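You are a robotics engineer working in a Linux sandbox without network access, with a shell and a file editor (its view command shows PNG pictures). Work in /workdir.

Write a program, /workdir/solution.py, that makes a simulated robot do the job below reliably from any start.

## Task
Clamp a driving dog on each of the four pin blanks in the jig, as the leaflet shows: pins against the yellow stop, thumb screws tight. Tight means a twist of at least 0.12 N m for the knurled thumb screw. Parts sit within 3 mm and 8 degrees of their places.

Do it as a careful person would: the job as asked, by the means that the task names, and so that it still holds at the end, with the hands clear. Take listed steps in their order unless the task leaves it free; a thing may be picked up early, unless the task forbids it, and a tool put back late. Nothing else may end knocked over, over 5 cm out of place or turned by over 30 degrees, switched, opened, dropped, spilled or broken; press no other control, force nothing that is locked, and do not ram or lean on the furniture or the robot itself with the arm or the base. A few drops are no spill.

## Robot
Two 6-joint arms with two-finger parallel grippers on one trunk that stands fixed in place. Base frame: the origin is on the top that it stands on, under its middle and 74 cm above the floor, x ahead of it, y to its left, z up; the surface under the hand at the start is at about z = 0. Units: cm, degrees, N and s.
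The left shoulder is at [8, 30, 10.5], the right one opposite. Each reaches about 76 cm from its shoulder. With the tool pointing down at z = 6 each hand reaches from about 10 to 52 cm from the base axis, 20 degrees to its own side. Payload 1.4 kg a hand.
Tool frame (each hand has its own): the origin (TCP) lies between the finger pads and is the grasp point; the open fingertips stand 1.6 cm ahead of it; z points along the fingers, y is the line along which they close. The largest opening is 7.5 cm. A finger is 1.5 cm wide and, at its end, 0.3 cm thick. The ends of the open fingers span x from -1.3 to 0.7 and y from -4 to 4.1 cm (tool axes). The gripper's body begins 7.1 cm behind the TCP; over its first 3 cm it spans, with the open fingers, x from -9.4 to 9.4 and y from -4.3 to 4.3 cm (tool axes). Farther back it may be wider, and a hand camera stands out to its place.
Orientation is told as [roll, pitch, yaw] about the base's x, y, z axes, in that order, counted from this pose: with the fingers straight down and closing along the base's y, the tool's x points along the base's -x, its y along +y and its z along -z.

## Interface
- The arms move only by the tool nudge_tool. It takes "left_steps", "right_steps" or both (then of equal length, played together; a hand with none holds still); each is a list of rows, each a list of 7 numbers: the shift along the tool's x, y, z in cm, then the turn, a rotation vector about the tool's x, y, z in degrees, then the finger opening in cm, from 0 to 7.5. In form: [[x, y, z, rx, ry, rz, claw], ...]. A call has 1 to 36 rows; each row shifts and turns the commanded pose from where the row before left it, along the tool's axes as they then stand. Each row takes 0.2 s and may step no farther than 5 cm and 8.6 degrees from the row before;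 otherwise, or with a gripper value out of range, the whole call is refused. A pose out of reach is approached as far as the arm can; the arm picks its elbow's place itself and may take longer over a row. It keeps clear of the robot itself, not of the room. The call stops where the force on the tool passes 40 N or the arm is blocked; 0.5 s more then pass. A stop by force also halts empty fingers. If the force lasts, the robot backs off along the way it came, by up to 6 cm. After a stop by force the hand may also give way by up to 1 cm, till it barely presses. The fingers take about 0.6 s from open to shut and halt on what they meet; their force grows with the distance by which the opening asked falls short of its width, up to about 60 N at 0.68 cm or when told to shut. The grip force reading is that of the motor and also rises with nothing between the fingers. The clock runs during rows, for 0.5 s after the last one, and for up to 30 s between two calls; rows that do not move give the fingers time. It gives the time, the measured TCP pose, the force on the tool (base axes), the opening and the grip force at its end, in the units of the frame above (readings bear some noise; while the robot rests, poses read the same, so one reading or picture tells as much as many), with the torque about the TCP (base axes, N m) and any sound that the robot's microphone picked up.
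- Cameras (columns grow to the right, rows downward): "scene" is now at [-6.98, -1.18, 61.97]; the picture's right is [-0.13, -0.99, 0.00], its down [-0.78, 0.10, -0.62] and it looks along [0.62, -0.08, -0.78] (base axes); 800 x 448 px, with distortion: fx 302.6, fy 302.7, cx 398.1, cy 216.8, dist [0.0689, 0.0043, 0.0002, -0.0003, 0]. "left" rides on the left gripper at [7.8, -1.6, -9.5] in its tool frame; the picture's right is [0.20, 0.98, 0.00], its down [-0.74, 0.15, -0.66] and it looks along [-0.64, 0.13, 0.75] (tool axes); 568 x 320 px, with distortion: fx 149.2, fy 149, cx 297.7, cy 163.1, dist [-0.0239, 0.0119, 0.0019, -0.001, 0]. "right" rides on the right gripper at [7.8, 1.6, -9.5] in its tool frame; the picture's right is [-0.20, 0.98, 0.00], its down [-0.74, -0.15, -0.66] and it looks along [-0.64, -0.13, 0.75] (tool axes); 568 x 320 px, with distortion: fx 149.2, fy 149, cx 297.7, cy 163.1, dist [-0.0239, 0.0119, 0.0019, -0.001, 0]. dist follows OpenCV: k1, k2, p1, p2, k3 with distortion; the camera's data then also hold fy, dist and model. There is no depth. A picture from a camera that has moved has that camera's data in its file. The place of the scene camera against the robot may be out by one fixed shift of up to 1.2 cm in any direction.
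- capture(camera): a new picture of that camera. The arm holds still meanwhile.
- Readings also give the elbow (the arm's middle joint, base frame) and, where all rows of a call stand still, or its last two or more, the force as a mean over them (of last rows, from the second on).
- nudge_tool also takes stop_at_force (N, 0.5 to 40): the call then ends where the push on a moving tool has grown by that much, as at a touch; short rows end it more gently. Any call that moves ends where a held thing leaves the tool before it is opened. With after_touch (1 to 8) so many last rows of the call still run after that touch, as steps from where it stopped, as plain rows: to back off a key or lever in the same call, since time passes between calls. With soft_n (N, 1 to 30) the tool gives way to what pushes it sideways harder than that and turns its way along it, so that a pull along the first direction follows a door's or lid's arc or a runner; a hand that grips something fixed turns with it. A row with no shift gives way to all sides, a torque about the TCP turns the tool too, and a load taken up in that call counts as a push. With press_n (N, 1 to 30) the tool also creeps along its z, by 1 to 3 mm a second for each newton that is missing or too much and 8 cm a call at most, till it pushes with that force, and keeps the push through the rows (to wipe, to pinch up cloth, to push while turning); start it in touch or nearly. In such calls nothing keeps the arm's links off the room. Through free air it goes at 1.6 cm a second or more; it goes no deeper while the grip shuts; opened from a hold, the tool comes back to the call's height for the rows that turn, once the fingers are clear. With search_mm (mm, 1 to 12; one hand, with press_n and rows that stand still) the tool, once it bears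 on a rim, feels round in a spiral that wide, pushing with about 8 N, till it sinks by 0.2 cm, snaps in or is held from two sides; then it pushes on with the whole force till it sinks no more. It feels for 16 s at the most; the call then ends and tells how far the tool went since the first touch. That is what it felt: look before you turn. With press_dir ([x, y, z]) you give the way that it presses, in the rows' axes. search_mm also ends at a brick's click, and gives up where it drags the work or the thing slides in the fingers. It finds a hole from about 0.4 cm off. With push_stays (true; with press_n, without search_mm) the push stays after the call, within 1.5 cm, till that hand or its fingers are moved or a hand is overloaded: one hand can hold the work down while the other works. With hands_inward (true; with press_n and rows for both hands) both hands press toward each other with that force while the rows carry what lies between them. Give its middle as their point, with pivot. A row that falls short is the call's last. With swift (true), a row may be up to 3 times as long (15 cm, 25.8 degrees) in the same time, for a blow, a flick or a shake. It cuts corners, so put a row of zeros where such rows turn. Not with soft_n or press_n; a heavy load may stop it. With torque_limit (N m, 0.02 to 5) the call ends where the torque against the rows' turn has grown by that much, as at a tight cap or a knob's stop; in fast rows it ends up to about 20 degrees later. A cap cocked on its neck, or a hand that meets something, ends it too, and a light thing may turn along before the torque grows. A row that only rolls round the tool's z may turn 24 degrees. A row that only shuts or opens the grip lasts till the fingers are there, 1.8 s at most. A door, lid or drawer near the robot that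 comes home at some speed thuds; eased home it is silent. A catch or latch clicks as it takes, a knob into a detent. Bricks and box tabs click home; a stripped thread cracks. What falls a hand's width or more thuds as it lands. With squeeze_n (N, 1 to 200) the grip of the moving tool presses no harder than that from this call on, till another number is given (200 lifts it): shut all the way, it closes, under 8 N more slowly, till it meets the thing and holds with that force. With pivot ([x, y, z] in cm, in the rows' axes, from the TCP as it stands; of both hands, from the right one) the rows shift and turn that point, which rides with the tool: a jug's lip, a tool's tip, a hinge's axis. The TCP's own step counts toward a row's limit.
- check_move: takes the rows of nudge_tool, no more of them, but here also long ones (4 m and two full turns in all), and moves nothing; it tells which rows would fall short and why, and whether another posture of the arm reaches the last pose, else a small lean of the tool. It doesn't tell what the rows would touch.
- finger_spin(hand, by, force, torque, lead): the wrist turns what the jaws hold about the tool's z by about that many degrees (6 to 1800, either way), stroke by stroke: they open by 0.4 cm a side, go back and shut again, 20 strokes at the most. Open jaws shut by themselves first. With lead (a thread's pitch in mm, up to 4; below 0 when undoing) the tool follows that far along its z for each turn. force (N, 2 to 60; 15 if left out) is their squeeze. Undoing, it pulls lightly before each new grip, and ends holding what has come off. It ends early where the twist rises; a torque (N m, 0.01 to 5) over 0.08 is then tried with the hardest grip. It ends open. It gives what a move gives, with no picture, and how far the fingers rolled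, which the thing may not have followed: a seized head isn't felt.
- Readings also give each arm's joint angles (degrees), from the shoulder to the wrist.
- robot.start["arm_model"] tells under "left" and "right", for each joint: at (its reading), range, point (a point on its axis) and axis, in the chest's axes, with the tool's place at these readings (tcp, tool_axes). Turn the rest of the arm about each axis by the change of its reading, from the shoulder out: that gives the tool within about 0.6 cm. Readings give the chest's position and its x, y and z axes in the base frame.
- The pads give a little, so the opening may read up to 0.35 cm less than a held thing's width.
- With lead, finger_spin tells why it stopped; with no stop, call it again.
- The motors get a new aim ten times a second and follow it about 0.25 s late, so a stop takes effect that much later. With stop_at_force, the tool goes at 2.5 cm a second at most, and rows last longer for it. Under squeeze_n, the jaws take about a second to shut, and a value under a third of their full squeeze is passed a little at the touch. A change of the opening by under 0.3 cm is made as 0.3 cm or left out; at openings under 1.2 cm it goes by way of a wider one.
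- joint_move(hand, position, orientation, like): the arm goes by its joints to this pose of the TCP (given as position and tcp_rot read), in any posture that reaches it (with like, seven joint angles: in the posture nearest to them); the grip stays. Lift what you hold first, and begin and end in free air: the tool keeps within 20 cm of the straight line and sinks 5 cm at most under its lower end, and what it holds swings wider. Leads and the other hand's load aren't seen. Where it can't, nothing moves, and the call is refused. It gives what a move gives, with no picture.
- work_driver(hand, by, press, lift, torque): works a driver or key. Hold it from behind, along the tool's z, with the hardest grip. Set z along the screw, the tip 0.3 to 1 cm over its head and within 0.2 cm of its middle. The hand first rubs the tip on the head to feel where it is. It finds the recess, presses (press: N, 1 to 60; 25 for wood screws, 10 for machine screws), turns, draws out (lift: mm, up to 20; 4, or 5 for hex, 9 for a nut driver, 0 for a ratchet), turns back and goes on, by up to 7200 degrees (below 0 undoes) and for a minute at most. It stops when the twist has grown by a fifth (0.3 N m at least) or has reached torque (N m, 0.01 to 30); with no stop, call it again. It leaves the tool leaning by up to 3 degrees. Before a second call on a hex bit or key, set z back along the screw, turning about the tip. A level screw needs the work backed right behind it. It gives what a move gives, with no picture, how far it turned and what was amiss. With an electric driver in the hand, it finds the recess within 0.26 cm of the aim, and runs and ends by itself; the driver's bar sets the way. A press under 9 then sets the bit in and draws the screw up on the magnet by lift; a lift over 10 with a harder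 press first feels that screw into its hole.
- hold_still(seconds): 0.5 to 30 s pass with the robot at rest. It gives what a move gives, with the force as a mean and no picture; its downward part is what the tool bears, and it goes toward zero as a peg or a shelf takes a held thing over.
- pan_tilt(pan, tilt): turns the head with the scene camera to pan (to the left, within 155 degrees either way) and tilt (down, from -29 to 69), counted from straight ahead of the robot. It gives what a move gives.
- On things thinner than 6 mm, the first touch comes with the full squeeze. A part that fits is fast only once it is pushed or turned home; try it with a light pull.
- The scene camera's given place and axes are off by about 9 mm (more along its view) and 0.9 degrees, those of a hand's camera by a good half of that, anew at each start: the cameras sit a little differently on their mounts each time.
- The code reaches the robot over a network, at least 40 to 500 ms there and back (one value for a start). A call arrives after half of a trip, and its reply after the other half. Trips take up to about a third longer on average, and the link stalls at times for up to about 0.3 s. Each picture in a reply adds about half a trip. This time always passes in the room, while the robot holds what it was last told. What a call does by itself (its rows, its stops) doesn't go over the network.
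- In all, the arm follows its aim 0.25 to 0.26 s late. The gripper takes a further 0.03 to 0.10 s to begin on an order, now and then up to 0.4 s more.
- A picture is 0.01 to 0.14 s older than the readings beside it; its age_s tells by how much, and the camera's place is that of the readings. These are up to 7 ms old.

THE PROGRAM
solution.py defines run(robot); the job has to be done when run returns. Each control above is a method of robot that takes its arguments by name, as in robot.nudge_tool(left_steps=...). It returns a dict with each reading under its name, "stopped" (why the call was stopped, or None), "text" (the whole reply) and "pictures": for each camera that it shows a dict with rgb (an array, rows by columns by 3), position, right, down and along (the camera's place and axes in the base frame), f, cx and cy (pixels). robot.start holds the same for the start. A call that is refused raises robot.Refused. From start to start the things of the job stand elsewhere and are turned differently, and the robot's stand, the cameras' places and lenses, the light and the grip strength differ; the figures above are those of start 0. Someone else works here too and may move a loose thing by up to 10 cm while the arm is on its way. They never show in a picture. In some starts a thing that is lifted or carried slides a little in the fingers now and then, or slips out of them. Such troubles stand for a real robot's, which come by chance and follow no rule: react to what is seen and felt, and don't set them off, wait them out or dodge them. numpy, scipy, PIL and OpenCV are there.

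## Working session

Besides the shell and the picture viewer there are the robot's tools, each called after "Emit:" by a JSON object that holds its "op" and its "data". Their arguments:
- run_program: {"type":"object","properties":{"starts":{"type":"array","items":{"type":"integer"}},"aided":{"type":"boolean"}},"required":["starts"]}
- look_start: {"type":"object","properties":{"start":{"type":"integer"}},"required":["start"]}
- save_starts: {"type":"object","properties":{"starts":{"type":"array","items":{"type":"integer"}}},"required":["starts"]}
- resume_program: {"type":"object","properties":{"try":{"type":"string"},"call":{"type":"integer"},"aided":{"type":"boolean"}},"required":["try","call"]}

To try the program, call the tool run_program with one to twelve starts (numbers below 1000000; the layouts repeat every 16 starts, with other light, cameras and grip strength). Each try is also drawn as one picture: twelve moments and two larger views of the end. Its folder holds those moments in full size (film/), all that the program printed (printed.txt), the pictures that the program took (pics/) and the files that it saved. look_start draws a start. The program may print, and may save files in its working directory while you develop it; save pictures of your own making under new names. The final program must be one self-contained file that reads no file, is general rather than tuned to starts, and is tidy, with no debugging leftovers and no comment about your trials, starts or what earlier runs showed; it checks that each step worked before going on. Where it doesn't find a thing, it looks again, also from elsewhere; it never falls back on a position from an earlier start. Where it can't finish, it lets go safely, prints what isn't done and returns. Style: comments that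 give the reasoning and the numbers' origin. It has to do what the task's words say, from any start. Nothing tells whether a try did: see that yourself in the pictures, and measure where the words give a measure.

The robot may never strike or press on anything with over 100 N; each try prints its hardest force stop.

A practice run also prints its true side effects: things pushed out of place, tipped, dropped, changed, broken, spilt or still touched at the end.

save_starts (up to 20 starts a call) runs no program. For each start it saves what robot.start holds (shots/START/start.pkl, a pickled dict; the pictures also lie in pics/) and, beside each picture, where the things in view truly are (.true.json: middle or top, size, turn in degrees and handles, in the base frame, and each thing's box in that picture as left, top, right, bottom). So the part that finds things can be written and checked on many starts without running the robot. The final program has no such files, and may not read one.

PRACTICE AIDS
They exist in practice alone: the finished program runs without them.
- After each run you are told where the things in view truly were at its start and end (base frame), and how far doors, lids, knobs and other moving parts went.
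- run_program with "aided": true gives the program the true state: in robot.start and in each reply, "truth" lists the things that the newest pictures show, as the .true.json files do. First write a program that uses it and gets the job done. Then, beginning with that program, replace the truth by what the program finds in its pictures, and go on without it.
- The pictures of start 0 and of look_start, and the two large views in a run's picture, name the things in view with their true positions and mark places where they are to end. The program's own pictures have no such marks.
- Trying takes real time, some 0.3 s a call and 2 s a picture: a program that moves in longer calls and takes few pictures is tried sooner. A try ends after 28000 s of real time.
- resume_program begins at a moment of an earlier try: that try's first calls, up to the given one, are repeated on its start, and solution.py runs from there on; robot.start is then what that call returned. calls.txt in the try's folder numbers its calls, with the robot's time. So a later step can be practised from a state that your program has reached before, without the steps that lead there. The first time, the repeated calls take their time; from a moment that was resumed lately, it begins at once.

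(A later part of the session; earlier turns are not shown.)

```bash
cd /workdir; cat src/h_room.py src/j_bench.py; cat dev/x12.py; cat dev/x8.py
```

```text
# ---------------------------------------------------------------------------- keeping clear

FAR = 4.  # clearances beyond this are all the same
LEVERS = np.array([.75, .75, .6, .42, .3, .17])  # cm that the hand moves for a degree of each joint
TUCKED = (-28, 126, 80, 90)  # shoulder, elbow and wrist with the hand drawn in to 13 cm

BEARINGS = np.array([turn(z=yaw)[:2, 0] for yaw in range(0, 360, 15)]).T


def extent(centres, radii):
    """How far a set of balls reaches toward each bearing."""
    return (centres[..., :2] @ BEARINGS + radii[:, None]).max(-2)


def apart(a, a_radii, b, b_radii):
    """The least gap between two sets of balls, for each of many postures."""
    squares = norm(a)[..., None] ** 2 + norm(b)[:, None] ** 2 - 2 * a @ b.transpose(0, 2, 1)
    return (np.sqrt(abs(squares)) - a_radii[:, None] - b_radii).min((1, 2))


class Room:
    """What one arm has to keep clear of, and ways through it."""

    def __init__(self, bench, arm, width, skip=(), alone=False, loaded=False):
        self.arm, self.hand, self.open_to = arm, arm.hand(width), bench.open_to()
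        if loaded and arm.held:
            balls = PART_BALLS[arm.held.kind]
            self.hand = np.r_[self.hand, np.c_[apply(arm.held.local(), balls[:, :3]), balls[:, 3]]]
        self.outer = (self.hand[:, 3] > .6) | (self.hand[:, 2] > 1)
        # The leaflet is light and only roughly known, and the robot stops well short of itself.
        self.solids = []
        for thing in bench.things:
            if thing.known() and thing not in skip and thing is not arm.held:
                pose, pad = thing.pose(), 1.5 * (thing is bench.leaflet)
                self.solids += [(pose @ middle, half, round_, pad) for middle, half, round_ in thing.shape.bounds]
        self.balls = MAST + (0, 0, 0, 2)
        for other in bench.arms:
            if other is not arm:
                centres, radii = other.balls(other.angles(), other.hand(other.width)[::3])
                self.balls = np.r_[self.balls, np.c_[centres, radii + 5][:2 if alone else None]]
        self.middles = np.array([pose[:3, 3] for pose, *_ in self.solids]).reshape(-1, 3)
        self.extents = np.array([abs(pose[:3, :3]) @ half + pad for pose, half, _, pad in self.solids]).reshape(-1, 3)

    def own_gap(self, postures):
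        """The robot keeps the hand off its own arm by the readings, some 0.7 cm beyond these balls."""
        own, radii = self.arm.chain.balls(postures - self.arm.error(0, self.arm.load), self.hand[self.outer])
        links = len(LINK_BALLS)
        return apart(own[:, links:], radii[links:], own[:, :6], radii[:6] + .7)

    def clearance(self, postures, floor=0.):
        """The least distance from the arm to anything, for each posture."""
        centres, radii = self.arm.balls(postures, self.hand)
        links = len(LINK_BALLS)
        least = np.minimum((centres[:, links:, 2] - radii[links:]).min(1) - floor, FAR)
        least = np.minimum(least, apart(centres[:, 2:], radii[2:], self.balls[None, :, :3], self.balls[:, 3]))
        least = np.minimum(least, 3 * self.own_gap(postures))  # known exactly, so it counts threefold
        low, high = (centres - radii[:, None]).min(1) - FAR, (centres + radii[:, None]).max(1) + FAR
        for (pose, half, round_, pad), middle, extent in zip(self.solids, self.middles, self.extents):
            near = np.flatnonzero(((low < middle + extent) & (high > middle - extent)).all(1))
            which, ball = np.nonzero(centres[near, :, 2] - radii < middle[2] + extent[2] + FAR)
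            if len(which):
                out = abs((centres[near[which], ball] - middle) @ pose[:3, :3])
                if round_:
                    out[:, 0], out[:, 1] = norm(out[:, :2]), 0
                out -= half
                np.minimum.at(least, near[which],
                              norm(np.maximum(out, 0)) + np.minimum(out.max(1), 0) - radii[ball] - pad)
        return least

    def beyond(self, postures, limit):
        return (extent(*self.arm.balls(postures, self.hand)) - limit).max(1)

    def route(self, goal):
        """Postures that lead to the goal well clear of everything.

        The ends may lie in tight spots; the clearance asked for grows with the distance from them.
        The floor is raised by the height of a store that may not have been seen. A wall may stand
        wherever nothing is known to be, so the arm swings out no farther than the ends need.
        """
        ends = np.array([self.arm.angles(), goal])
        tight = self.clearance(ends, 3)
        limit = np.maximum(self.open_to, extent(*self.arm.balls(ends, self.hand)).max(0))
        for wanted, growth, slack in ((3.3, .25, .3), (2.2, .12, .3), (1.2, .05, 1), (.6, 0, 8)):
            def lack(postures):
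                away = norm((postures[:, None] - ends) * LEVERS)
                needed = np.minimum((tight - .15 + growth * away).min(1), wanted)
                return np.maximum(needed - self.clearance(postures, 3), self.beyond(postures, limit) - slack)

            way = between(*ends)
            if lack(way).max() > 0:
                way = shortest_way(np.r_[ends, self.waypoints(ends)], lack)
            if way is not None:
                return way
        raise Trouble(f'no clear way for the {self.arm.side} arm')

    def waypoints(self, ends):
        """Random postures about the straight way, mostly higher, and some with the hand drawn in."""
        rng = np.random.default_rng(0)
        share = np.clip(rng.uniform(-.3, 1.3, (600, 1)), 0, 1)
        nodes = ends[0] + share * (ends[1] - ends[0])
        spread = rng.uniform(.1, 1, share.shape) ** 2 * np.full(6, 30)
        nodes[::4, 1:5], spread[::4] = TUCKED, (8, 5, 5, 5, 5, 35)
        nodes += rng.normal((0, -.5, 0, 0, 0, 0), 1, nodes.shape) * spread
        return nodes[self.arm.margin(nodes) > 3]


def between(a, b):
    return np.linspace(a, b, int(norm((b - a) * LEVERS) / 1.5) + 3)[1:]


def shortest_way(nodes, lack):
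    """The shortest way from the first posture to the second by way of the others, or None.

    lack tells how much clearance postures are short of. Legs are checked only once they are wanted.
    """
    nodes = np.r_[nodes[:2], nodes[2:][lack(nodes[2:]) <= 0]]
    lengths = norm((nodes[:, None] - nodes) * LEVERS) + 1e-6
    costs, checked = lengths + 4, set()
    for _ in range(150):
        before, chain = dijkstra(costs, indices=0, return_predecessors=True)[1], [1]
        while chain[0] > 0:
            chain.insert(0, before[chain[0]])
        if chain[0] < 0:
            break
        legs = {(a, b): between(nodes[a], nodes[b]) for a, b in zip(chain, chain[1:])}
        for leg in legs.keys() - checked:
            short = lack(legs[leg])
            if short.max() <= 0:
                checked.add(leg)
                continue
            # Other legs that pass close to the same spot would fail there too.
            away = norm((nodes - legs[leg][short.argmax()]) * LEVERS)[:, None] ** 2
            along = np.clip((away - away.T) / (2 * lengths) + lengths / 2, 0, lengths)
            passing = away - along * ((away - away.T) / lengths + lengths - along)
            costs[passing < (1.6 * short.max()) ** 2] = costs[leg] = 0
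        if checked.issuperset(legs):
            return np.concatenate(list(legs.values()))
    return None
# --------------------------------------------------------------------------- finding the things

ON_TABLE = np.array([1, 1, .03, .05, .05, 5])  # a thing that stands flat can only slide and turn
IN_STORE = {'dog': (.05, .05, .03, 1, 1, 3), 'pin': (.15, .06, .03, 0, .2, .6),
            'screw': (.05, .05, .03, 1.5, 1.5, 0)}
SYMMETRY = {'jig': 360, 'leaflet': 360, 'dog block': 180, 'pin rest': 180, 'screw block': 90}
MAST = np.array([(0, 0, 1, 6.3), (-1, 0, 6, 4.5)] + [(-z / 4, 0, z, 3.3) for z in range(10, 45, 4)])


class Bench:
    """The robot and the things before it, as far as they are known."""

    def __init__(self, robot):
        self.robot, self.belief, self.dice = robot, Belief(), np.random.default_rng(0)
        belief = self.belief
        self.arms = [Arm(robot, belief, side) for side in ('left', 'right')]
        head = Thing(belief, 'head', belief, spread=[.6] * 3 + [0] * 3)
        self.overhead = Thing(belief, 'camera', head, spread=[.5, .5, .8, .6, .6, .6])
        self.jig, self.leaflet = Thing(belief, 'jig'), Thing(belief, 'leaflet')
        self.stores = {kind: Thing(belief, name) for kind, name in STORES.items()}
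        self.parts = {kind: [Thing(belief, kind, store, place, IN_STORE[kind]) for place in PLACES[kind]]
                      for kind, store in self.stores.items()}
        self.things = [self.jig, self.leaflet, *self.stores.values(), *sum(self.parts.values(), [])]
        # No wall stands where the arms were at first, nor within elbow room of their bases.
        self.unwalled = [extent(*arm.balls(arm.angles(), arm.hand(arm.width))) for arm in self.arms]
        self.unwalled.append(extent(np.array([arm.chain.base for arm in self.arms]), np.full(2, 16)))

    def open_to(self):
        """How far toward each bearing there is no wall. Walls aren't sought in the pictures."""
        places = [thing.pose()[:2, 3] for thing in (self.jig, *self.stores.values()) if thing.known()]
        return np.max(self.unwalled + [place @ BEARINGS + 5 for place in places], 0)

    def group(self, thing):
        """The thing and the parts that rest on it."""
        return [thing] + [part for part in self.things if part.parent is thing]

    def view(self, arm=None, picture=None):
        """A new picture from an arm's camera or, with no arm, from the head's."""
        name = arm.side if arm else 'scene'
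        picture = picture or self.robot.capture(camera=name)['pictures'][name]
        if not arm:
            self.overhead.nominal = camera_pose(picture)
        centres, radii = [MAST[:, :3]], [MAST[:, 3]]
        for other in self.arms:
            c, r = other.balls(other.angles(), other.hand(other.width, other is not arm))
            if other is arm:  # its own hand is known to the pixel, and its links are behind it
                c, r = np.delete(c, range(7, 14), 0), np.delete(r, range(7, 14)) + .17
            centres.append(c)
            radii.append(r + (other is not arm))
        balls = np.concatenate(centres), np.concatenate(radii)
        return View(picture, arm.eye if arm else self.overhead, self.things, balls)

    def find(self, thing, view):
        """Seeks a thing that stands on the table all over a picture; tells whether it was found."""
        before = thing.parent and thing.local()
        group, kind = self.group(thing), thing.kind
        thing.parent = None
        doubt, yaws = np.zeros(TABLE.shape[:2]), [(yaw, 0) for yaw in range(0, SYMMETRY[kind], 6)]
        for other in (self.jig, *self.stores.values()):
            if other.known():
                middle, half, _ = other.shape.hull
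                doubt += 9 * (abs(apply(inv(other.pose() @ middle), TABLE)) < half + 3)[..., :2].all(2)
        if before is not None:  # it is moved by 10 cm at most, and its last parts don't tell its turn
            doubt += .15 * ramp(norm(TABLE - before[:3, 3]), 12, 25)
            heading = gap(np.eye(4), before)[5]
            yaws = [(heading + yaw, min(abs(yaw) / 300, .1)) for yaw in range(-180, 180, 6)]
        marks = pattern(kind, [part.nominal for part in group[1:]])
        spread, best = ON_TABLE * (1 if thing is self.jig or len(group) == 5 else 2), None
        for _, (score, place) in zip(range(3), TopView(view).candidates(marks, yaws, doubt)):
            if score < .15 or best and score < .7 * best[2]:
                break
            # Four dogs stand in a square, but their block and their rings are not square.
            for pose in (place, place @ turn(z=90))[:1 + (kind == 'dog block' and len(group) == 5)]:
                thing.put(self.belief, pose, spread)
                fit = view.fit(group)
                # Clutter can pass either test, but it doesn't do well in both.
                likely = fit.count > 60 and fit.quality + min(score, .5) > 1.05
                if likely and (not best or fit.merit() > best[0].merit()):
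                    best = fit, pose, score
        if best:
            thing.put(self.belief, best[1], ON_TABLE * (9, 9, 1, 1, 1, 4))
            view.accept(thing, best[0])
        elif before is None:
            thing.parent = None
        else:
            thing.put(self.belief, before, ON_TABLE)
        return bool(best)
# drop test: one station; each kind is dropped once; a part that is not recovered is given up
def run(robot):
    global STATIONS
    t0=time.time()
    job=Supervisor(robot); job.survey(); job.survey=lambda:None
    rng=np.random.default_rng(int(abs(robot.start['left_position'][0]*100+robot.start['right_position'][1]*1e4)))
    STATIONS=(STATIONS[rng.integers(4)],)
    count={k:0 for k in STORES}; dropped={}
    bring=Handler.bring
    view0=Bench.view
    def vw(s,arm=None,picture=None):
        v=view0(s,arm,picture)
        if _HUNT:
            key={'dog':'driving dog','pin':'pin blank','screw':'thumb screw'}[_HUNT[0]]
            tr=robot.last.get('truth',[]); tr=tr['things'] if isinstance(tr,dict) else tr
            for t in tr:
                if key in t.get('name',''):
                    m=np.array(t['centre'])
                    if not any(p.known() and p is not _HUNT[1] and norm(p.pose()[:2,3]-m[:2])<1.3 for p in s.parts[_HUNT[0]]): log('   TRUTH',{k:v for k,v in t.items() if k!='name'})
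        return v
    Bench.view=vw
    def br(s,grasp,home,seat,way):
        kind=grasp.part.kind; arm=grasp.arm; part=grasp.part
        if kind in KINDS and not count[kind]:
            count[kind]=1; place=home.pose()@seat
            turns=[(t@inv(grasp.twin),c) for t,c in twins(kind)]
            cost=grasp_costs(Room(job,arm,grasp.opening),place,turns,inv(part.local())[None],place@way,-.2)
            path=job.room(arm).route(job.stand_off(arm,place@way[0]@turns[cost.argmin()][0]@inv(part.local())))
            share=rng.choice([.1,.25,.45,.7,1]); rec=[]
            class Stop(Exception): pass
            def grab(c,**k): rec.extend(c); raise Stop
            arm.send=grab
            try: arm.glide(path)
            except Stop: pass
            del arm.send
            k=max(int(share*(len(rec)-2)),2); rows=[]
            for n,aim in enumerate(arm.chain.tool(np.array(rec[:k+1]))):
                for p in line(arm.aim,aim,int(max(norm(gap(arm.aim,aim).reshape(2,3))/(4.95,8.4)))+1):
                    row=np.rint(gap(arm.aim,p)*np.repeat((100,10),3))/np.repeat((100,10),3)
                    rows.append([*row.tolist(),0. if n<k-1 else grasp.opening+1]); arm.aim=arm.aim@step(row)
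            r=robot.nudge_tool(**{arm.side+'_steps':rows[:36]}); arm.read(r); arm.resync(); arm.grip(35)
            log('DROP',kind,share,part.pose()[:3,3]); dropped[kind]=part; _HUNT[:]=kind,part; raise Stopped('dev drop')
        return bring(s,grasp,home,seat,way)
    Handler.bring=br
    for kind in STORES:
        trouble=None; job.failures=0; c0=time.process_time(); notes=[]; gave=False; _HUNT[:]=[]
        for _ in range(12):
            try:
                if trouble: job.recover(trouble)
                if kind in dropped and not gave and (job.failures>TRIES or time.process_time()-c0>CPU):
                    p=dropped[kind]; gave=True; notes.append('GAVE UP'); log('GAVE UP')
                    for a in job.arms:
                        if a.held: job.set_down(a); job.back_off(a)
                    job.lose(p); job.parts[kind].remove(p); job.failures=0; _HUNT[:]=[]
                    if kind==KINDS[-1]: break
                job.fit_next(kind); notes.append('ok'); break
            except (Trouble,robot.Refused,np.linalg.LinAlgError) as e:
                notes.append(str(e)[:45]); trouble=e; job.failures+=1
        print(kind,round(time.process_time()-c0),'s:',' | '.join(notes[1:]))
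        if notes[-1]!='ok' or kind==KINDS[-1]: break
    job.finish()
_HUNT=[]
run=guarded(run)
run=guarded(run)
```

```bash
cd /workdir; cat src/a_geometry.py src/b_chain.py | sed -n 1,215p
```

```text
"""Clamps a driving dog on each of four pin blanks, in the leaflet's order: dogs, pins, thumb screws.

The holes leave under a millimetre of room, while the arms read centimetres wrong and stick in
their joints. So the program keeps one estimate (a Kalman filter) of where each thing is and of how
each arm and camera errs, feeds it by fitting the things' outlines to the pictures, and steers the
joints with their friction allowed for. Units: cm, degrees, N. A pose is a 4 x 4 matrix.
"""
from contextlib import contextmanager, suppress
from itertools import islice, product

import cv2
import numpy as np
from scipy.fft import irfft2, rfft2
from scipy.optimize import linear_sum_assignment
from scipy.sparse.csgraph import dijkstra
from scipy.spatial.transform import Rotation


class Trouble(Exception):
    """A step did not work; the text says what was seen or felt."""


class Stopped(Trouble):
    """The robot did not carry a move through."""


class Missing(Trouble):
    def __init__(self, thing, how='is not seen where it should be'):
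        super().__init__(f'the {thing.kind} {how}')
        self.thing = thing


# ---------------------------------------------------------------------------------- geometry

def frame(place=(0, 0, 0), axes=np.eye(3)):
    pose = np.eye(4)
    pose[:3, :3], pose[:3, 3] = axes, place
    return pose


def shift(x=0, y=0, z=0):
    return frame((x, y, z))


def turn(x=0, y=0, z=0):
    return step((0, 0, 0, x, y, z))


def step(move):
    """The pose reached by a shift (first three numbers) and a rotation vector (last three)."""
    return frame(move[:3], cv2.Rodrigues(np.radians(np.array(move[3:], float)))[0])


def inv(pose):
    return frame(-pose[:3, 3] @ pose[:3, :3], pose[:3, :3].T)


def gap(a, b):
    """The step, in a's axes, that leads from pose a to pose b."""
    d = inv(a) @ b
    return np.r_[d[:3, 3], Rotation.from_matrix(d[:3, :3]).as_rotvec(degrees=True)]


def steps_in(pose, sizes):
    """Steps of these sizes along and about the outer axes, as columns in the pose's own axes."""
    return np.kron(np.eye(2), pose[:3, :3].T) * sizes


def apply(pose, points):
    return np.asarray(points) @ pose[:3, :3].T + pose[:3, 3]


def norm(v):
    return np.sqrt(np.einsum('...i,...i', v, v))


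def unit(v):
    return v / (norm(v)[..., None] + 1e-12)


def angle(a, b):
    return np.degrees(np.arccos(np.clip(np.einsum('...i,...i', unit(a), unit(b)), -1, 1)))


def line(a, b, count):
    """Poses along the straight way from a to b, without a itself."""
    return np.array([a @ step(gap(a, b) * k / count) for k in range(1, count + 1)])


UP = np.array([0., 0, 1])
DOWNWARD = np.diag([-1., 1, -1, 1])  # the tool's pose at roll = pitch = yaw = 0


# -------------------------------------------------------------------------------- kinematics

JOINTS = [0, 1, 3, 4, 5, 6]  # of the seven angles in a reading, the third never moves
SQUARE = np.array([0., 0, 90, 0, 90, 0])  # upper arm upright, forearm and tool straight ahead
TIP = 1.6  # the fingertips stand this far ahead of the TCP


def hand_balls():
    """Balls that fill the gripper, as (x, y, z, radius, finger) with the fingers shut.

    A finger is a wedge whose outline was measured in the hand cameras' pictures; the body's
    sizes are those of the robot's description.
    """
    balls = []
    for z in (1.45, 1, .5, 0, -.6, -1.3, -2.1, -3, -4, -5, -6.2):
        back = np.interp(-z, (-1.6, 3.7, 4.8), (-.8, -4.6, -9.4))
        front = np.interp(-z, (-1.6, 1.3), (.5, .7))
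        radius = np.interp(-z, (-1.6, 1.3, 5), (.15, .4, 1.35))
        count = int((front - back - 2 * radius) / max(.6, 1.5 * radius)) + 2
        for x in np.linspace(back + radius, front - radius, count):
            balls += [(x, side * radius, z, radius, side) for side in (-1, 1)]
    balls += [(x, y, -8.3, 1.5, 0) for x in (-8, -5.6, -3.2, -.7) for y in (-2.9, 0, 2.9)]
    balls += [(-4.4, 0, z, 3.3, 0) for z in (-11, -14, -17)]
    return np.array(balls + [(-8, 0, -10, 1.6, 0)])


HAND_BALLS = hand_balls()
# (link, ahead of the base axis, height, radius) in the square posture, from the scene pictures
LINK_BALLS = np.array(
    [(0, 0, 3, 4.6), (0, 1, 9.5, 5), (1, 2, 16, 3.6), (1, 2, 21, 3.6), (1, 2, 26, 4),
     (1, 2, 31, 5), (1, 2, 37, 5.5), (2, 5, 43, 5.8), (2, 12, 44, 4.5), (2, 17, 44, 4.2),
     (2, 22, 44, 4.2), (2, 27, 43.5, 4.5), (3, 30, 46, 4), (3, 34, 48.5, 3.8)])


class Chain:
    """One arm as its motors see it: poses from joint angles and back, for many at once."""

    def __init__(self, start, side):
        model = start['arm_model'][side]
        chest = frame(start['chest position'], np.transpose(start['chest axes']))
        self.low, self.high = np.array(model['range'], float)[JOINTS].T
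        self.zero = np.array(model['at'])[JOINTS]
        self.points = apply(chest, model['point'])[JOINTS]
        self.axes = unit(np.array(model['axis'])[JOINTS] @ chest[:3, :3].T)
        axes = Rotation.from_matrix(np.transpose(model['tool_axes'])).as_matrix()
        self.tcp = chest @ frame(model['tcp'], axes)
        # Counted from the square posture, the links' lengths can be read off directly.
        self.points, self.axes, self.tcp = self.joints(SQUARE)
        self.zero = SQUARE
        self.base = self.points[0]

    def links(self, q):
        """How each link has moved from the posture self.zero."""
        a = np.radians(q - self.zero)[..., None, None]
        k = np.cross(np.eye(3), self.axes[:, None])
        links = np.zeros(a.shape[:-2] + (4, 4))
        links[..., :3, :3] = np.eye(3) + np.sin(a) * k + (1 - np.cos(a)) * (k @ k)
        links[..., :3, 3] = self.points - (links[..., :3, :3] @ self.points[..., None])[..., 0]
        links[..., 3, 3] = 1
        for j in range(1, 6):
            links[..., j, :, :] = links[..., j - 1, :, :] @ links[..., j, :, :]
        return links

    def tool(self, q):
        return self.links(q)[..., 5, :, :] @ self.tcp

    def joints(self, q):
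        """Each joint's point and axis, and the tool's pose."""
        links = self.links(q)
        points = (links[:, :3, :3] @ self.points[..., None])[..., 0] + links[:, :3, 3]
        return points, (links[:, :3, :3] @ self.axes[..., None])[..., 0], links[5] @ self.tcp

    def jacobian(self, q):
        """The tool's step, in its own axes, for a degree of each joint."""
        points, axes, tool = self.joints(q)
        moves = np.radians(np.cross(axes, tool[:3, 3] - points))
        return np.c_[moves @ tool[:3, :3], axes @ tool[:3, :3]].T

    def solve(self, poses):
        """Elbow-up joint angles for the poses; NaN beyond the arm's length."""
        shoulder, elbow, wrist, crossing = self.points[1:5].copy()
        crossing[2] = self.points[5, 2]  # where the last two joints' axes meet
        upper, fore, neck = norm(elbow - shoulder), norm(wrist - elbow), crossing[0] - wrist[0]
        w = poses[..., :3, :3] @ apply(inv(self.tcp), crossing) + poses[..., :3, 3] - self.base
        swing = np.arctan2(w[..., 1], w[..., 0])
        a = poses[..., :3, :3] @ self.tcp[:3, :3].T
        c, s = np.cos(swing)[..., None], np.sin(swing)[..., None]
        ahead, aside = c * a[..., 0, :] + s * a[..., 1, :], c * a[..., 1, :] - s * a[..., 0, :]
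        pitch = np.arctan2(-a[..., 2, 0], ahead[..., 0])
        yaw = np.arcsin(np.clip(aside[..., 0], -1, 1))
        roll = np.arctan2(-aside[..., 2], aside[..., 1])
        r = norm(w[..., :2]) - neck * np.cos(pitch) - (shoulder - self.base)[0]
        z = w[..., 2] + neck * np.sin(pitch) - (shoulder - self.base)[2]
        bend = (r * r + z * z - upper ** 2 - fore ** 2) / (2 * upper * fore)
        bend = np.arccos(np.where(abs(bend) < 1, bend, np.nan))
        lean = np.arctan2(r, z) - np.arctan2(fore * np.sin(bend), upper + fore * np.cos(bend))
        bend = bend + np.arcsin((wrist - elbow)[2] / fore) - np.pi / 2
        q = np.stack([swing, lean, bend, pitch - lean - bend, yaw, roll], -1)
        return SQUARE + np.degrees(q) * np.sign(self.axes.sum(1))

    def margin(self, q):
        """Degrees left to the nearest limit.

        The elbow is kept from straightening (at 14) and the shoulder from leaning far back,
        where no camera has looked.
        """
        low = np.maximum(self.low, (-180, -45, 20, -180, 10, -180))
        return np.nan_to_num(np.minimum(q - low, self.high - q).min(-1), nan=-99)

    def balls(self, q, hand):
        """Centres of the link balls and then of the hand's balls, for each posture in q."""
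        links = self.links(q)
        own = links[..., LINK_BALLS[:, 0].astype(int), :3, :]
        x, y = self.base[0] + LINK_BALLS[:, 1:2], self.base[1]
        arm = own[..., 0] * x + own[..., 1] * y + own[..., 2] * LINK_BALLS[:, 2:3] + own[..., 3]
        tool = links[..., 5, :, :] @ self.tcp
        held = hand[:, :3] @ np.swapaxes(tool[..., :3, :3], -1, -2) + tool[..., None, :3, 3]
        return np.concatenate([arm, held], -2), np.r_[LINK_BALLS[:, 3], hand[:, 3]]
```

```bash
cd /workdir; cat src/g_arm.py; cat dev/post.py; cat dev/dbg.py
```

```text
# ---------------------------------------------------------------------------------- the arms

def camera_pose(picture):
    axes = np.c_[picture['right'], picture['down'], picture['along']]
    return frame(picture['position'], Rotation.from_matrix(axes).as_matrix())


def finger_shape(width):
    """The fingers' outline as their own camera sees it."""
    tip, toe, knee, hip = (.49, .08, 1.61), (.6, .29, 1.52), (.66, .76, -1.31), (.7, 1.92, -4.2)
    heel, back = (-.73, .08, 1.62), (-4, .08, -2.88)
    lines = [(tip, toe), (toe, knee), (knee, hip)] + [(heel, tip), (back, heel)] * (width > 4.4)
    shape, seen = Shape(), np.array([1., 0, -1])
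    for side in (-1, 1):
        for ends in (np.array(lines) + (0, width / 2, 0)) * (1, side, 1):
            shape.edges.append((*ends, seen, seen, False))
    shape.lumps.append(np.zeros((1, 4)))
    return shape.done()


# How far a command must lead each joint to move it down and up, at first; each move refines it.
LEAD = np.outer((-1, 1), (.45, 1.05, 1.05, .95, .7, .7))
# Friction grows with the load on a joint. The lead's factor with no load, and for each unit of it:
IDLE, LOADED = np.array([1, .15, .1, .85, 1, 1]), np.array([0, .85, .95, 1.3, 0, 0])
BACK = 4.5  # an empty hand comes and goes along its fingers, from this far


class Arm:
    """An arm with its camera: where it truly is, and how to get it where it should be."""

    def __init__(self, robot, belief, side):
        self.robot, self.belief, self.side = robot, belief, side
        self.chain = Chain(robot.start, side)
        # The readings miss a zero offset, play in the gears and sag under the hand's weight in
        # each joint, and a small shift and tilt of the whole arm. The sizes were measured by
        # looking at the jig from many postures.
        self.offset = belief.add([1.2] * 6)
        self.play = belief.add([.03, .02, .02, .02, .03, .03])
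        self.sag = belief.add([0, .3, .4, .7, 1, 2])
        belief.x[self.play], belief.x[self.sag] = (.13, .03, .01, .02, .04, .04), (0, .3, 0, 1.3, 1.9, 2.5)
        self.stand = Thing(belief, 'stand', belief, frame(self.chain.base), (.2, .2, .2, .7, .9, 0))
        self.lean = np.zeros(6)  # which end of its play each joint is at, from -1 to 1
        self.q, self.held = None, None
        self.read(robot.start)
        self.aim, self.rest = self.reading, self.q  # the commanded pose, and the same in angles
        mount = inv(self.reading) @ camera_pose(robot.start['pictures'][side])
        self.eye = Thing(belief, 'camera', self, mount, [.45] * 3 + [.5] * 3)
        self.fingers = Thing(belief, 'fingers', self)
        self.claw = min(self.width, 7.5)
        self.lead = LEAD

    def read(self, reply):
        axes = Rotation.from_euler('xyz', reply[self.side + '_tcp_rot'], degrees=True).as_matrix()
        self.reading = frame(reply[self.side + '_position'], axes) @ DOWNWARD
        self.width, self.twist = reply[self.side + '_width'], reply[self.side + '_moment'][2]
        # The angles come in tenths of a degree, nearly a millimetre at the hand. The position
        # comes ten times finer, so it is used to sharpen them.
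        q = np.array(reply[self.side + '_joint angles'])[JOINTS]
        trust = np.repeat((5., 1.), 3)
        slopes = self.chain.jacobian(q) * trust[:, None]
        miss = gap(self.chain.tool(q), self.reading) * trust
        self.note(q + np.linalg.solve(slopes.T @ slopes + np.eye(6), slopes.T @ miss))

    def note(self, q):
        """Follows the joints through their play; the error model ages as they move."""
        if self.q is not None:
            play = np.maximum(abs(self.belief.x[self.play]), .03)
            self.lean = np.clip(self.lean + (q - self.q) / play, -1, 1)
            # No weight holds the base joint at one end of its play, so it is the least sure.
            self.loosen(np.minimum(np.sqrt(abs(q - self.q)) * (.1, .025, .025, .025, .03, .025), .15))
        self.q, self.load = q, self.weight(q)

    def loosen(self, spread):
        self.belief.loosen(self.offset, spread)

    def weight(self, q):
        """The lever of the hand's weight about each joint, in units of 30 cm."""
        points, axes, tool = self.chain.joints(q)
        return (np.cross(apply(tool, (-4, 0, -10)) - points, -UP) * axes).sum(1) / 30

    def error(self, lean, load):
        x = self.belief.x
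        return x[self.offset] - x[self.play] * lean + x[self.sag] * load

    def angles(self):
        """The joints' true angles."""
        return self.q + self.error(self.lean, self.load)

    def footing(self):
        """What turns poses that the chain gives into true ones."""
        return self.stand.pose() @ frame(-self.chain.base)

    def pose(self):
        return self.footing() @ self.chain.tool(self.angles())

    def unknowns(self):
        return np.r_[self.offset, self.play, self.sag, self.stand.index]

    def solve(self, poses):
        return self.chain.solve(inv(self.footing()) @ poses)

    def margin(self, postures):
        """Degrees left to the nearest limit. The limits hold for the readings, not the true angles."""
        return self.chain.margin(postures - self.error(0, self.load))

    def behind(self, pose, back=BACK):
        """The pose drawn back along the fingers, as far as the joints' limits allow."""
        poses = line(pose, pose @ shift(z=-back), 9)
        return poses[max(np.cumprod(self.margin(self.solve(poses)) > 1).sum() - 1, 0)]

    def balls(self, postures, hand):
        centres, radii = self.chain.balls(postures, hand)
        return apply(self.footing(), centres), radii

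    def hand(self, width, camera=True):
        """The hand's balls at an opening."""
        balls = HAND_BALLS[:, :4].copy()
        balls[:, 1] += HAND_BALLS[:, 4] * width / 2
        if camera:
            eye = self.eye.local()
            balls = np.r_[balls, [[*apply(eye, (0, 0, -.9)), 1.6], [3, eye[1, 3] / 2, -11, 1.2]]]
        return balls

    def send(self, commands, **options):
        """Sends joint commands as rows of tool steps, keeping exact track of the commanded pose."""
        rows = []
        commands = np.clip(commands, self.chain.low + .2, self.chain.high - .2)
        for aim in self.chain.tool(commands):
            count = int(max(norm(gap(self.aim, aim).reshape(2, 3)) / (4.95, 8.4))) + 1
            for part in line(self.aim, aim, count):
                row = np.rint(gap(self.aim, part) * np.repeat((100, 10), 3)) / np.repeat((100, 10), 3)
                rows.append([*row.tolist(), float(self.claw)])
                self.aim = self.aim @ step(row)
        self.rest = commands[-1]
        for k in range(0, len(rows), 36):
            reply = self.robot.nudge_tool(**{self.side + '_steps': rows[k:k + 36]}, **options)
            if reply['stopped'] or 'out of reach' in reply['text']:
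                self.read(reply)
                self.aim, self.rest = self.reading, self.q
                self.resync()
                if reply['stopped'] or abs(self.q - commands[-1]).max() > 4 or rows[k + 36:]:
                    raise Stopped(f"{self.side} arm: {reply['stopped'] or 'out of reach'}")
        return reply

    def resync(self):
        """Sets the commanded pose anew, by a move to where the hand stands."""
        place = self.reading[:3, 3].tolist()
        axes = Rotation.from_matrix((self.reading @ DOWNWARD)[:3, :3]).as_euler('xyz', degrees=True)
        like = np.insert(self.q, 2, 0).tolist()
        with suppress(self.robot.Refused):
            reply = self.robot.joint_move(hand=self.side, position=place, orientation=axes.tolist(), like=like)
            self.aim, self.rest = self.reading, self.q
            self.read(reply)

    def check(self, postures):
        if self.margin(np.array(postures)).min() < -5:
            raise Trouble(f'that is out of reach of the {self.side} arm')

    def move(self, postures, hold=1, free=True, **options):
        """Leads the joints through true postures, one a row, and returns how far each fell short.

        A joint moves only while its command leads it by more than its friction takes, so the
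        command runs ahead of each moving joint. In the last row it drops back, or the joint
        would creep on. In free air, what the joints fall short by corrects the lead.
        """
        self.check(postures)
        at, lean, way = self.angles(), self.lean, np.zeros(6)
        begin, command, commands, readings = self.q, self.rest, [], []
        for goal in postures:
            moving = abs(goal - at) > .03
            way = np.where(moving, np.sign(goal - at), way)
            at, lean = np.where(moving, goal, at), np.where(moving, way, lean)
            load = self.weight(goal)
            readings.append(at - self.error(lean, load))
            leads = self.lead * (IDLE + LOADED * abs(load))
            lead = np.where(way > 0, leads[1], leads[0])
            command = np.where(moving, readings[-1] + lead, command)
            commands.append(command)
        rest = np.where(way == 0, command, readings[-1] + .3 * lead + .7 * leads.mean(0))
        reply = self.send(commands + [command] * hold + [rest], **options)
        for q in readings[:-1]:
            self.note(q)
        self.read(reply)
        short = (readings[-1] - self.q) * abs(way)
        if free:
            stuck = (abs(self.q - begin) < .04) & (short * way > 0)
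            change = np.clip(.5 * short + .06 * way * stuck, -.25, .25)
            self.lead = np.clip(self.lead + change * np.array([way < 0, way > 0]), LEAD - 1, LEAD + 1)
            if abs(short).max() > .7:  # close to its own body, the robot shifts the command without a word
                self.resync()
        return short

    def glide(self, path, pace=1., **options):
        """Follows a chain of postures at an even speed, starting and ending gently."""
        self.check(path)
        path = np.r_[[self.angles()], path]
        tools = self.chain.tool(path)
        steps = np.array([norm(gap(a, b).reshape(2, 3)) for a, b in zip(tools, tools[1:])])
        # Near a stretched elbow the large joints race, which the robot takes for a blow.
        steps = np.c_[steps / (4.2, 7), abs(np.diff(path[:, 1:3], axis=0)) / 5]
        effort = np.r_[0, np.cumsum(steps.max(1) + 1e-6)] / pace
        count = int(effort[-1] + 1.8)
        speeds = np.minimum(np.minimum(np.arange(count) + 1, count - np.arange(count)), 2)
        marks = np.cumsum(speeds) / speeds.sum() * effort[-1]
        return self.move(np.transpose([np.interp(marks, effort, joint) for joint in path.T]), **options)

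    def straight(self, goal, pace=.3, **options):
        """Takes the tool to a pose along a straight line."""
        return self.glide(self.solve(line(self.pose(), goal, 8)), pace, **options)

    def lift(self, height):
        """Raises the tool straight up or, at the end of the arm's reach, by the shoulder alone.

        At full stretch a pin's weight holds the hand back by 2 cm; the aim is then raised by as much.
        """
        goal = aim = shift(z=height) @ self.pose()
        for _ in range(3):
            path = self.solve(line(self.pose(), aim, 8))
            self.glide(path if self.margin(path).min() > -2 else [self.posture_for((0, 0, 0), aim[:3, 3], [1])], .2)
            short = (goal - self.pose())[2, 3]
            if short < .5:
                break
            aim = shift(z=short) @ aim

    def posture_for(self, point, target, joints):
        """The posture that brings a point of the tool nearest to a target by these joints alone."""
        q, target = self.angles(), apply(inv(self.footing()), target)
        for _ in range(4):
            points, axes, tool = self.chain.joints(q)
            tip = apply(tool, point)
            levers = np.radians(np.cross(axes, tip - points))[joints].T
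            rows = [2] if len(joints) == 1 else [0, 1, 2]  # one joint alone only sets the height
            q[joints] += np.linalg.lstsq(levers[rows], (target - tip)[rows], rcond=.05)[0]
        return q

    def place_of(self, point, q):
        return apply(self.footing() @ self.chain.tool(q), point)

    def trim(self, point, target, within, level=False):
        """Lines a point of the tool up with a target, and returns the miss that is left.

        Each joint slips in jerks of some 0.2 degrees. That is 2 mm for the large ones but under
        1 mm for the wrist, so the wrist does the aiming. The shoulder moves the hand almost
        straight up and down. It only follows if level is asked for; otherwise the aim is at
        the spot where the point will arrive once the shoulder alone lowers it.
        """
        begin = self.angles()
        for attempt in range(10):
            q = self.angles()
            miss = self.place_of(point, self.posture_for(point, target, [1])) - target
            high = level and abs(self.place_of(point, q)[2] - target[2]) > 1.5 * within
            if norm(miss) < within * (1 + attempt / 15) and not high or attempt == 9:
                return norm(miss)
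            upright = self.pose()[2, 2] < -.45  # a level tool's wrist cannot move it outward
            goal = self.posture_for(point, target, [1, 3 if upright else 2, 4])
            goal = np.where(abs(goal - q) > (9, 0, .6 * within, 1.2 * within, 1.5 * within, 9), goal, q)
            if not high:
                goal[1] = q[1]
            goal = np.clip(goal, begin - 3, begin + 3)  # more would mean that the hand is held up
            self.move([goal], hold=int(abs(goal - q).max() > .25))

    def relax(self):
        """Takes the push off whatever the hand touches."""
        self.read(self.send([self.q + self.lead.mean(0)] * 2))

    def grip(self, squeeze):
        """Shuts the fingers with a force and returns the opening they come to rest at."""
        self.claw = 0
        self.read(self.send([self.rest] * 4, squeeze_n=squeeze))
        return self.width

    def open(self, width):
        self.held = None
        for _ in range(2):
            if self.claw != width or abs(self.width - width) > .5:
                self.claw = width
                # While a push bends the wrist by 3 degrees, the robot calls its pose out of reach.
                with suppress(Stopped):
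                    self.read(self.send([self.rest] * 2))


from show import *
_o=open
def open_(p,*a): return _o('/tmp/log.txt',*a) if p=='log.txt' else _o(p,*a)
exec(compile(_o('/workdir/dev/dbg.py').read().replace("open('log.txt','w')","sys.stdout"),'dbg','exec'),globals())
def pic(run,name):
    d=json.load(open(f'/workdir/runs/{run}/pics/{name}.json')); d['rgb']=cv2.imread(f'/workdir/runs/{run}/pics/{name}.png')[...,::-1]
    return d
def load(run,name):
    st=pickle.load(open(f'/workdir/runs/{run}/{name}','rb')); return restore(None,st)

# ---- dev hooks
import pickle, time, traceback, os
np.set_printoptions(precision=2,suppress=True,linewidth=200)
_LOG=open('log.txt','w')
def log(*a): print(*a,file=_LOG,flush=True)
_N=[0]; _CUR={}
def _wrap(cls,name,after=None,before=None):
    f=getattr(cls,name)
    def g(self,*a,**k):
        if before: before(self,*a,**k)
        r=f(self,*a,**k)
        if after: after(self,r,*a,**k)
        return r
    setattr(cls,name,g)
def _flush():
    if 'im' in _CUR:
        cv2.imwrite(_CUR['name'],_CUR['im'][::-1,::-1] if _CUR['flip'] else _CUR['im'],[1,85]); _CUR.clear()
def _view(self,v,arm=None,picture=None):
    _flush(); _N[0]+=1
    s=3 if arm else 2
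    _CUR.update(s=s,name=f'v{_N[0]:03d}.jpg',flip=bool(arm),im=cv2.resize(np.clip(v.image[...,::-1]*1.15,0,255).astype(np.uint8),None,fx=s,fy=s,interpolation=cv2.INTER_CUBIC))
    log(f'-- view {_N[0]} {arm.side if arm else "scene"} call {_CALLS[0]}', arm.pose()[:3,3] if arm else '')
_wrap(Bench,'view',_view)
def _paint(view,group,col):
    if 'im' not in _CUR: return
    P,S=view.outline(group,2.5); M=inv(view.eye.pose())@group[0].pose(); s=_CUR['s']
    for u in view.pixels(apply(M,P)):
        cv2.circle(_CUR['im'],tuple(np.rint(((u+.5)*s-.5)*16).astype(int)),13,col,-1,cv2.LINE_AA,4)
_spot=Worker.spot
def spot(self,view,thing,*spreads,group=None,**k):
    was=inv(view.eye.pose())@thing.pose()
    r=_spot(self,view,thing,*spreads,group=group,**k)
    now=inv(view.eye.pose())@thing.pose()
    if r: log(f'   {thing.kind} q={r.quality:.2f} n={r.count} s={r.surprise:.1f} moved',gap(was,now),*(('in jig',(inv(self.jig.pose())@thing.pose())[:3,3],(inv(self.jig.pose())@thing.pose())[:3,2 if thing.kind=='screw' else 0]*57.3) if thing.kind in STORES and thing.parent not in self.stores.values() else ('z',thing.pose()[2,3].round(2))))
    else:
        f=view.fit(group or [thing]); log(f'   {thing.kind} NOT SEEN q={f.quality:.2f} n={f.count} s={f.surprise:.1f}')
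    _paint(view,group or [thing],(0,255,0) if r else (0,0,255))
    return r
Worker.spot=spot
_wrap(Bench,'find',lambda s,r,t,v:log('   find',t.kind,r,t.pose()[:2,3] if t.known() else '',np.degrees(np.arctan2(*t.pose()[1::-1,0])).round(1) if t.known() else ''))
_wrap(Arm,'move',lambda s,r,p,*a,**k:log(f'      move {s.side} n={len(p)} short',r,'q',s.q.round(1),'tw',s.twist,'w',s.width,'lead',s.lead.ravel()) )
_wrap(Arm,'trim',lambda s,r,*a,**k:log(f'   trim left {r:.3f}'))
_wrap(Arm,'grip',lambda s,r,*a,**k:log(f'   grip {r}'))
_wrap(Handler,'probe',lambda s,r,*a,**k:log(f'   ENTER depth {r:.2f}'))
_wrap(Handler,'caught',lambda s,r,*a,**k:log(f'   CAUGHT {r}'))
_wrap(Job,"plan",lambda s,r,*a,**k:r and log(f'PLAN {r[0].part.kind} {s.parts[r[0].part.kind].index(r[0].part)} -> {r[1]} {r[0].arm.side} w={r[0].width} hold',r[0].hold[:3,3],'z',(r[0].part.pose()@r[0].hold)[:3,2]))
_wrap(Job,'turning_grasp',lambda s,r,*a:log('TURN',r[0].arm.side,len(r[1]),'z',r[1][0][:3,2]))
_wrap(Job,'sliding_grasp',lambda s,r,*a:log('SLIDE',r[0].arm.side,'stroke',round(r[1],2),'z',r[0].hold[:3,2]))
_CALLS=[0]; _REC=[]
_wrap(Arm,'send',lambda s,r,c,*a,**k:_REC.append(('send',s.side,np.array(c),np.array(r[s.side+'_joint angles'])[JOINTS],r[s.side+'_ft_force'],r[s.side+'_moment'],r['clock'])))
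_wrap(Arm,'read',lambda s,r,*a:_REC.append(('read',s.side,s.q.copy(),s.reading.copy(),s.held and s.held.kind)))
_wrap(View,'accept',lambda s,r,t,f:_REC.append(('fit',getattr(s.eye.parent,'side',None),t.kind,f.pose,f.weight,f.pull,s.eye.local(),t.pose())))
class Spy:
    def __init__(s,r): s.__dict__['r']=r
    def __getattr__(s,n):
        f=getattr(s.r,n)
        if n in('start','Refused'): return f
        def g(**k):
            _CALLS[0]+=1; r=f(**k)
            if r.get('stopped'): log('STOPPED',r['stopped'])
            t=[l for l in r.get('text','').split('\n') if l and not l.startswith(('clock','left_','right_','chest','head pan','stops so far','left joints allow','right joints allow'))]
            if t and n!='capture': log('   TEXT',' | '.join(t)[:400])
            s.__dict__['last']=r
            return r
        return g
def save(job,name):
    r=job.robot; job.robot=None
    for a in job.arms: a.robot=None
    try: pickle.dump(_state(job),open(name,'wb'))
    finally:
        job.robot=r
        for a in job.arms: a.robot=r
    log('SAVED',name,'call',_CALLS[0])
def _state(job):
    things=[job.overhead.parent,job.overhead]+job.things+[t for a in job.arms for t in (a.eye,a.fingers,a.stand)]
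    objs=[job.belief]+job.arms+things
    ref=lambda o: None if o is None else [k for k,x in enumerate(objs) if x is o][0]
    return dict(start={k:v for k,v in job._start.items()},x=job.belief.x,cov=job.belief.cov,things=[(ref(t.parent),t.nominal) for t in things],
        arms=[{**{k:v for k,v in a.__dict__.items() if isinstance(v,(np.ndarray,float,int))},'held':ref(a.held)} for a in job.arms],
        fitted={k:{y:ref(p) for y,p in d.items()} for k,d in job.fitted.items()},done=job.done,calls=_CALLS[0],drawn=job.drawn,failures=job.failures,
        errand=job.errand and (ref(job.errand[0].arm),ref(job.errand[0].part),{k:v for k,v in job.errand[0].__dict__.items() if k not in('arm','part')},job.errand[1]))
def restore(robot,st):
    class F: start=st['start']
    job=Supervisor(F); job.robot=robot; job._start=st['start']
    things=[job.overhead.parent,job.overhead]+job.things+[t for a in job.arms for t in (a.eye,a.fingers,a.stand)]
    objs=[job.belief]+job.arms+things
    job.belief.x,job.belief.cov=st['x'],st['cov']
    for t,(p,n) in zip(things,st['things']): t.parent,t.nominal=None if p is None else objs[p],n
    for a,d in zip(job.arms,st['arms']):
        a.__dict__.update(d); a.robot=robot; a.held=None if d['held'] is None else objs[d['held']]
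    job.fitted={k:{y:objs[p] for y,p in d.items()} for k,d in st['fitted'].items()}
    _CALLS[0]=st['calls']; job.done=st['done']; job.drawn=st.get('drawn',False); job.failures=st.get('failures',0)
    if st.get('errand'):
        a,p,d,y=st['errand']; g=Grasp.__new__(Grasp); g.__dict__.update(d,arm=objs[a],part=objs[p]); job.errand=g,y
    return job
def guarded(f):
    def run(robot):
        t=time.time()
        try: f(Spy(robot))
        except Exception: log(traceback.format_exc()); print(traceback.format_exc()[-400:])
        pickle.dump(_REC,open('rec.pkl','wb'))
        _flush(); print('calls',_CALLS[0],'views',_N[0],'real',round(time.time()-t),'cpu',round(time.process_time()))
    return run
def _fit_next(s,kind):
    name=f'{kind}{len(s.done[kind])}'+(f'_{s.failures}' if s.failures else '')+'.pkl'
    save(s,name)
_wrap(Finder,'fit_next',before=_fit_next)
_see_held=Handler.see_held
def see_held(s,arm,home,**k):
    import copy
    st=_state(s); st.pop('start'); st=copy.deepcopy(st)
    try: return _see_held(s,arm,home,**k)
    finally:
        if arm.held and arm.held.kind!='pin' and 'pictures' in s.robot.last and arm.side in s.robot.last['pictures']:
            objs=[s.belief]+s.things; os.makedirs('held',exist_ok=True)
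            pickle.dump((st,arm.side,[k for k,o in enumerate(objs) if o is home][0],s.robot.last['pictures'][arm.side],arm.held.local()),open(f'held/{_N[0]:03d}.pkl','wb'))
Handler.see_held=see_held
_wrap(Arm,'resync',before=lambda s:log('   resync'))
def _rec(s,t):
    log('RECOVER',t,[f.name for f in traceback.extract_tb(t.__traceback__) if f.name!='g'][1:]); save(s,f'trouble{_CALLS[0]}.pkl')
_wrap(Supervisor,'recover',before=_rec)
_wrap(Job,'stroke',lambda s,r,*a:log('   STROKE',r))
_init=Supervisor.__init__
def _i(s,robot): _init(s,robot); s._start=robot.start
Supervisor.__init__=_i
_wrap(Finder,'hunt',lambda s,r,p:log('FOUND',p.kind,p.pose()[:3,3],'tilt',angle(p.pose()[:3,0 if p.kind=='pin' else 2],UP).round()),lambda s,p:log('HUNT',p.kind,p.nominal[:3,3]))
_wrap(Finder,'stopover',lambda s,r,p:log('STOPOVER',r[0].arm.side,'w',r[0].width,'z',(p.pose()@r[0].hold)[:3,2],'->',r[1].kind,r[2][:3,3],r[2][:3,2]))
_wrap(Supervisor,'put_back',before=lambda s,g:log('PUTBACK'))
_wrap(Supervisor,'set_down',before=lambda s,g:log('SETDOWN'))
```

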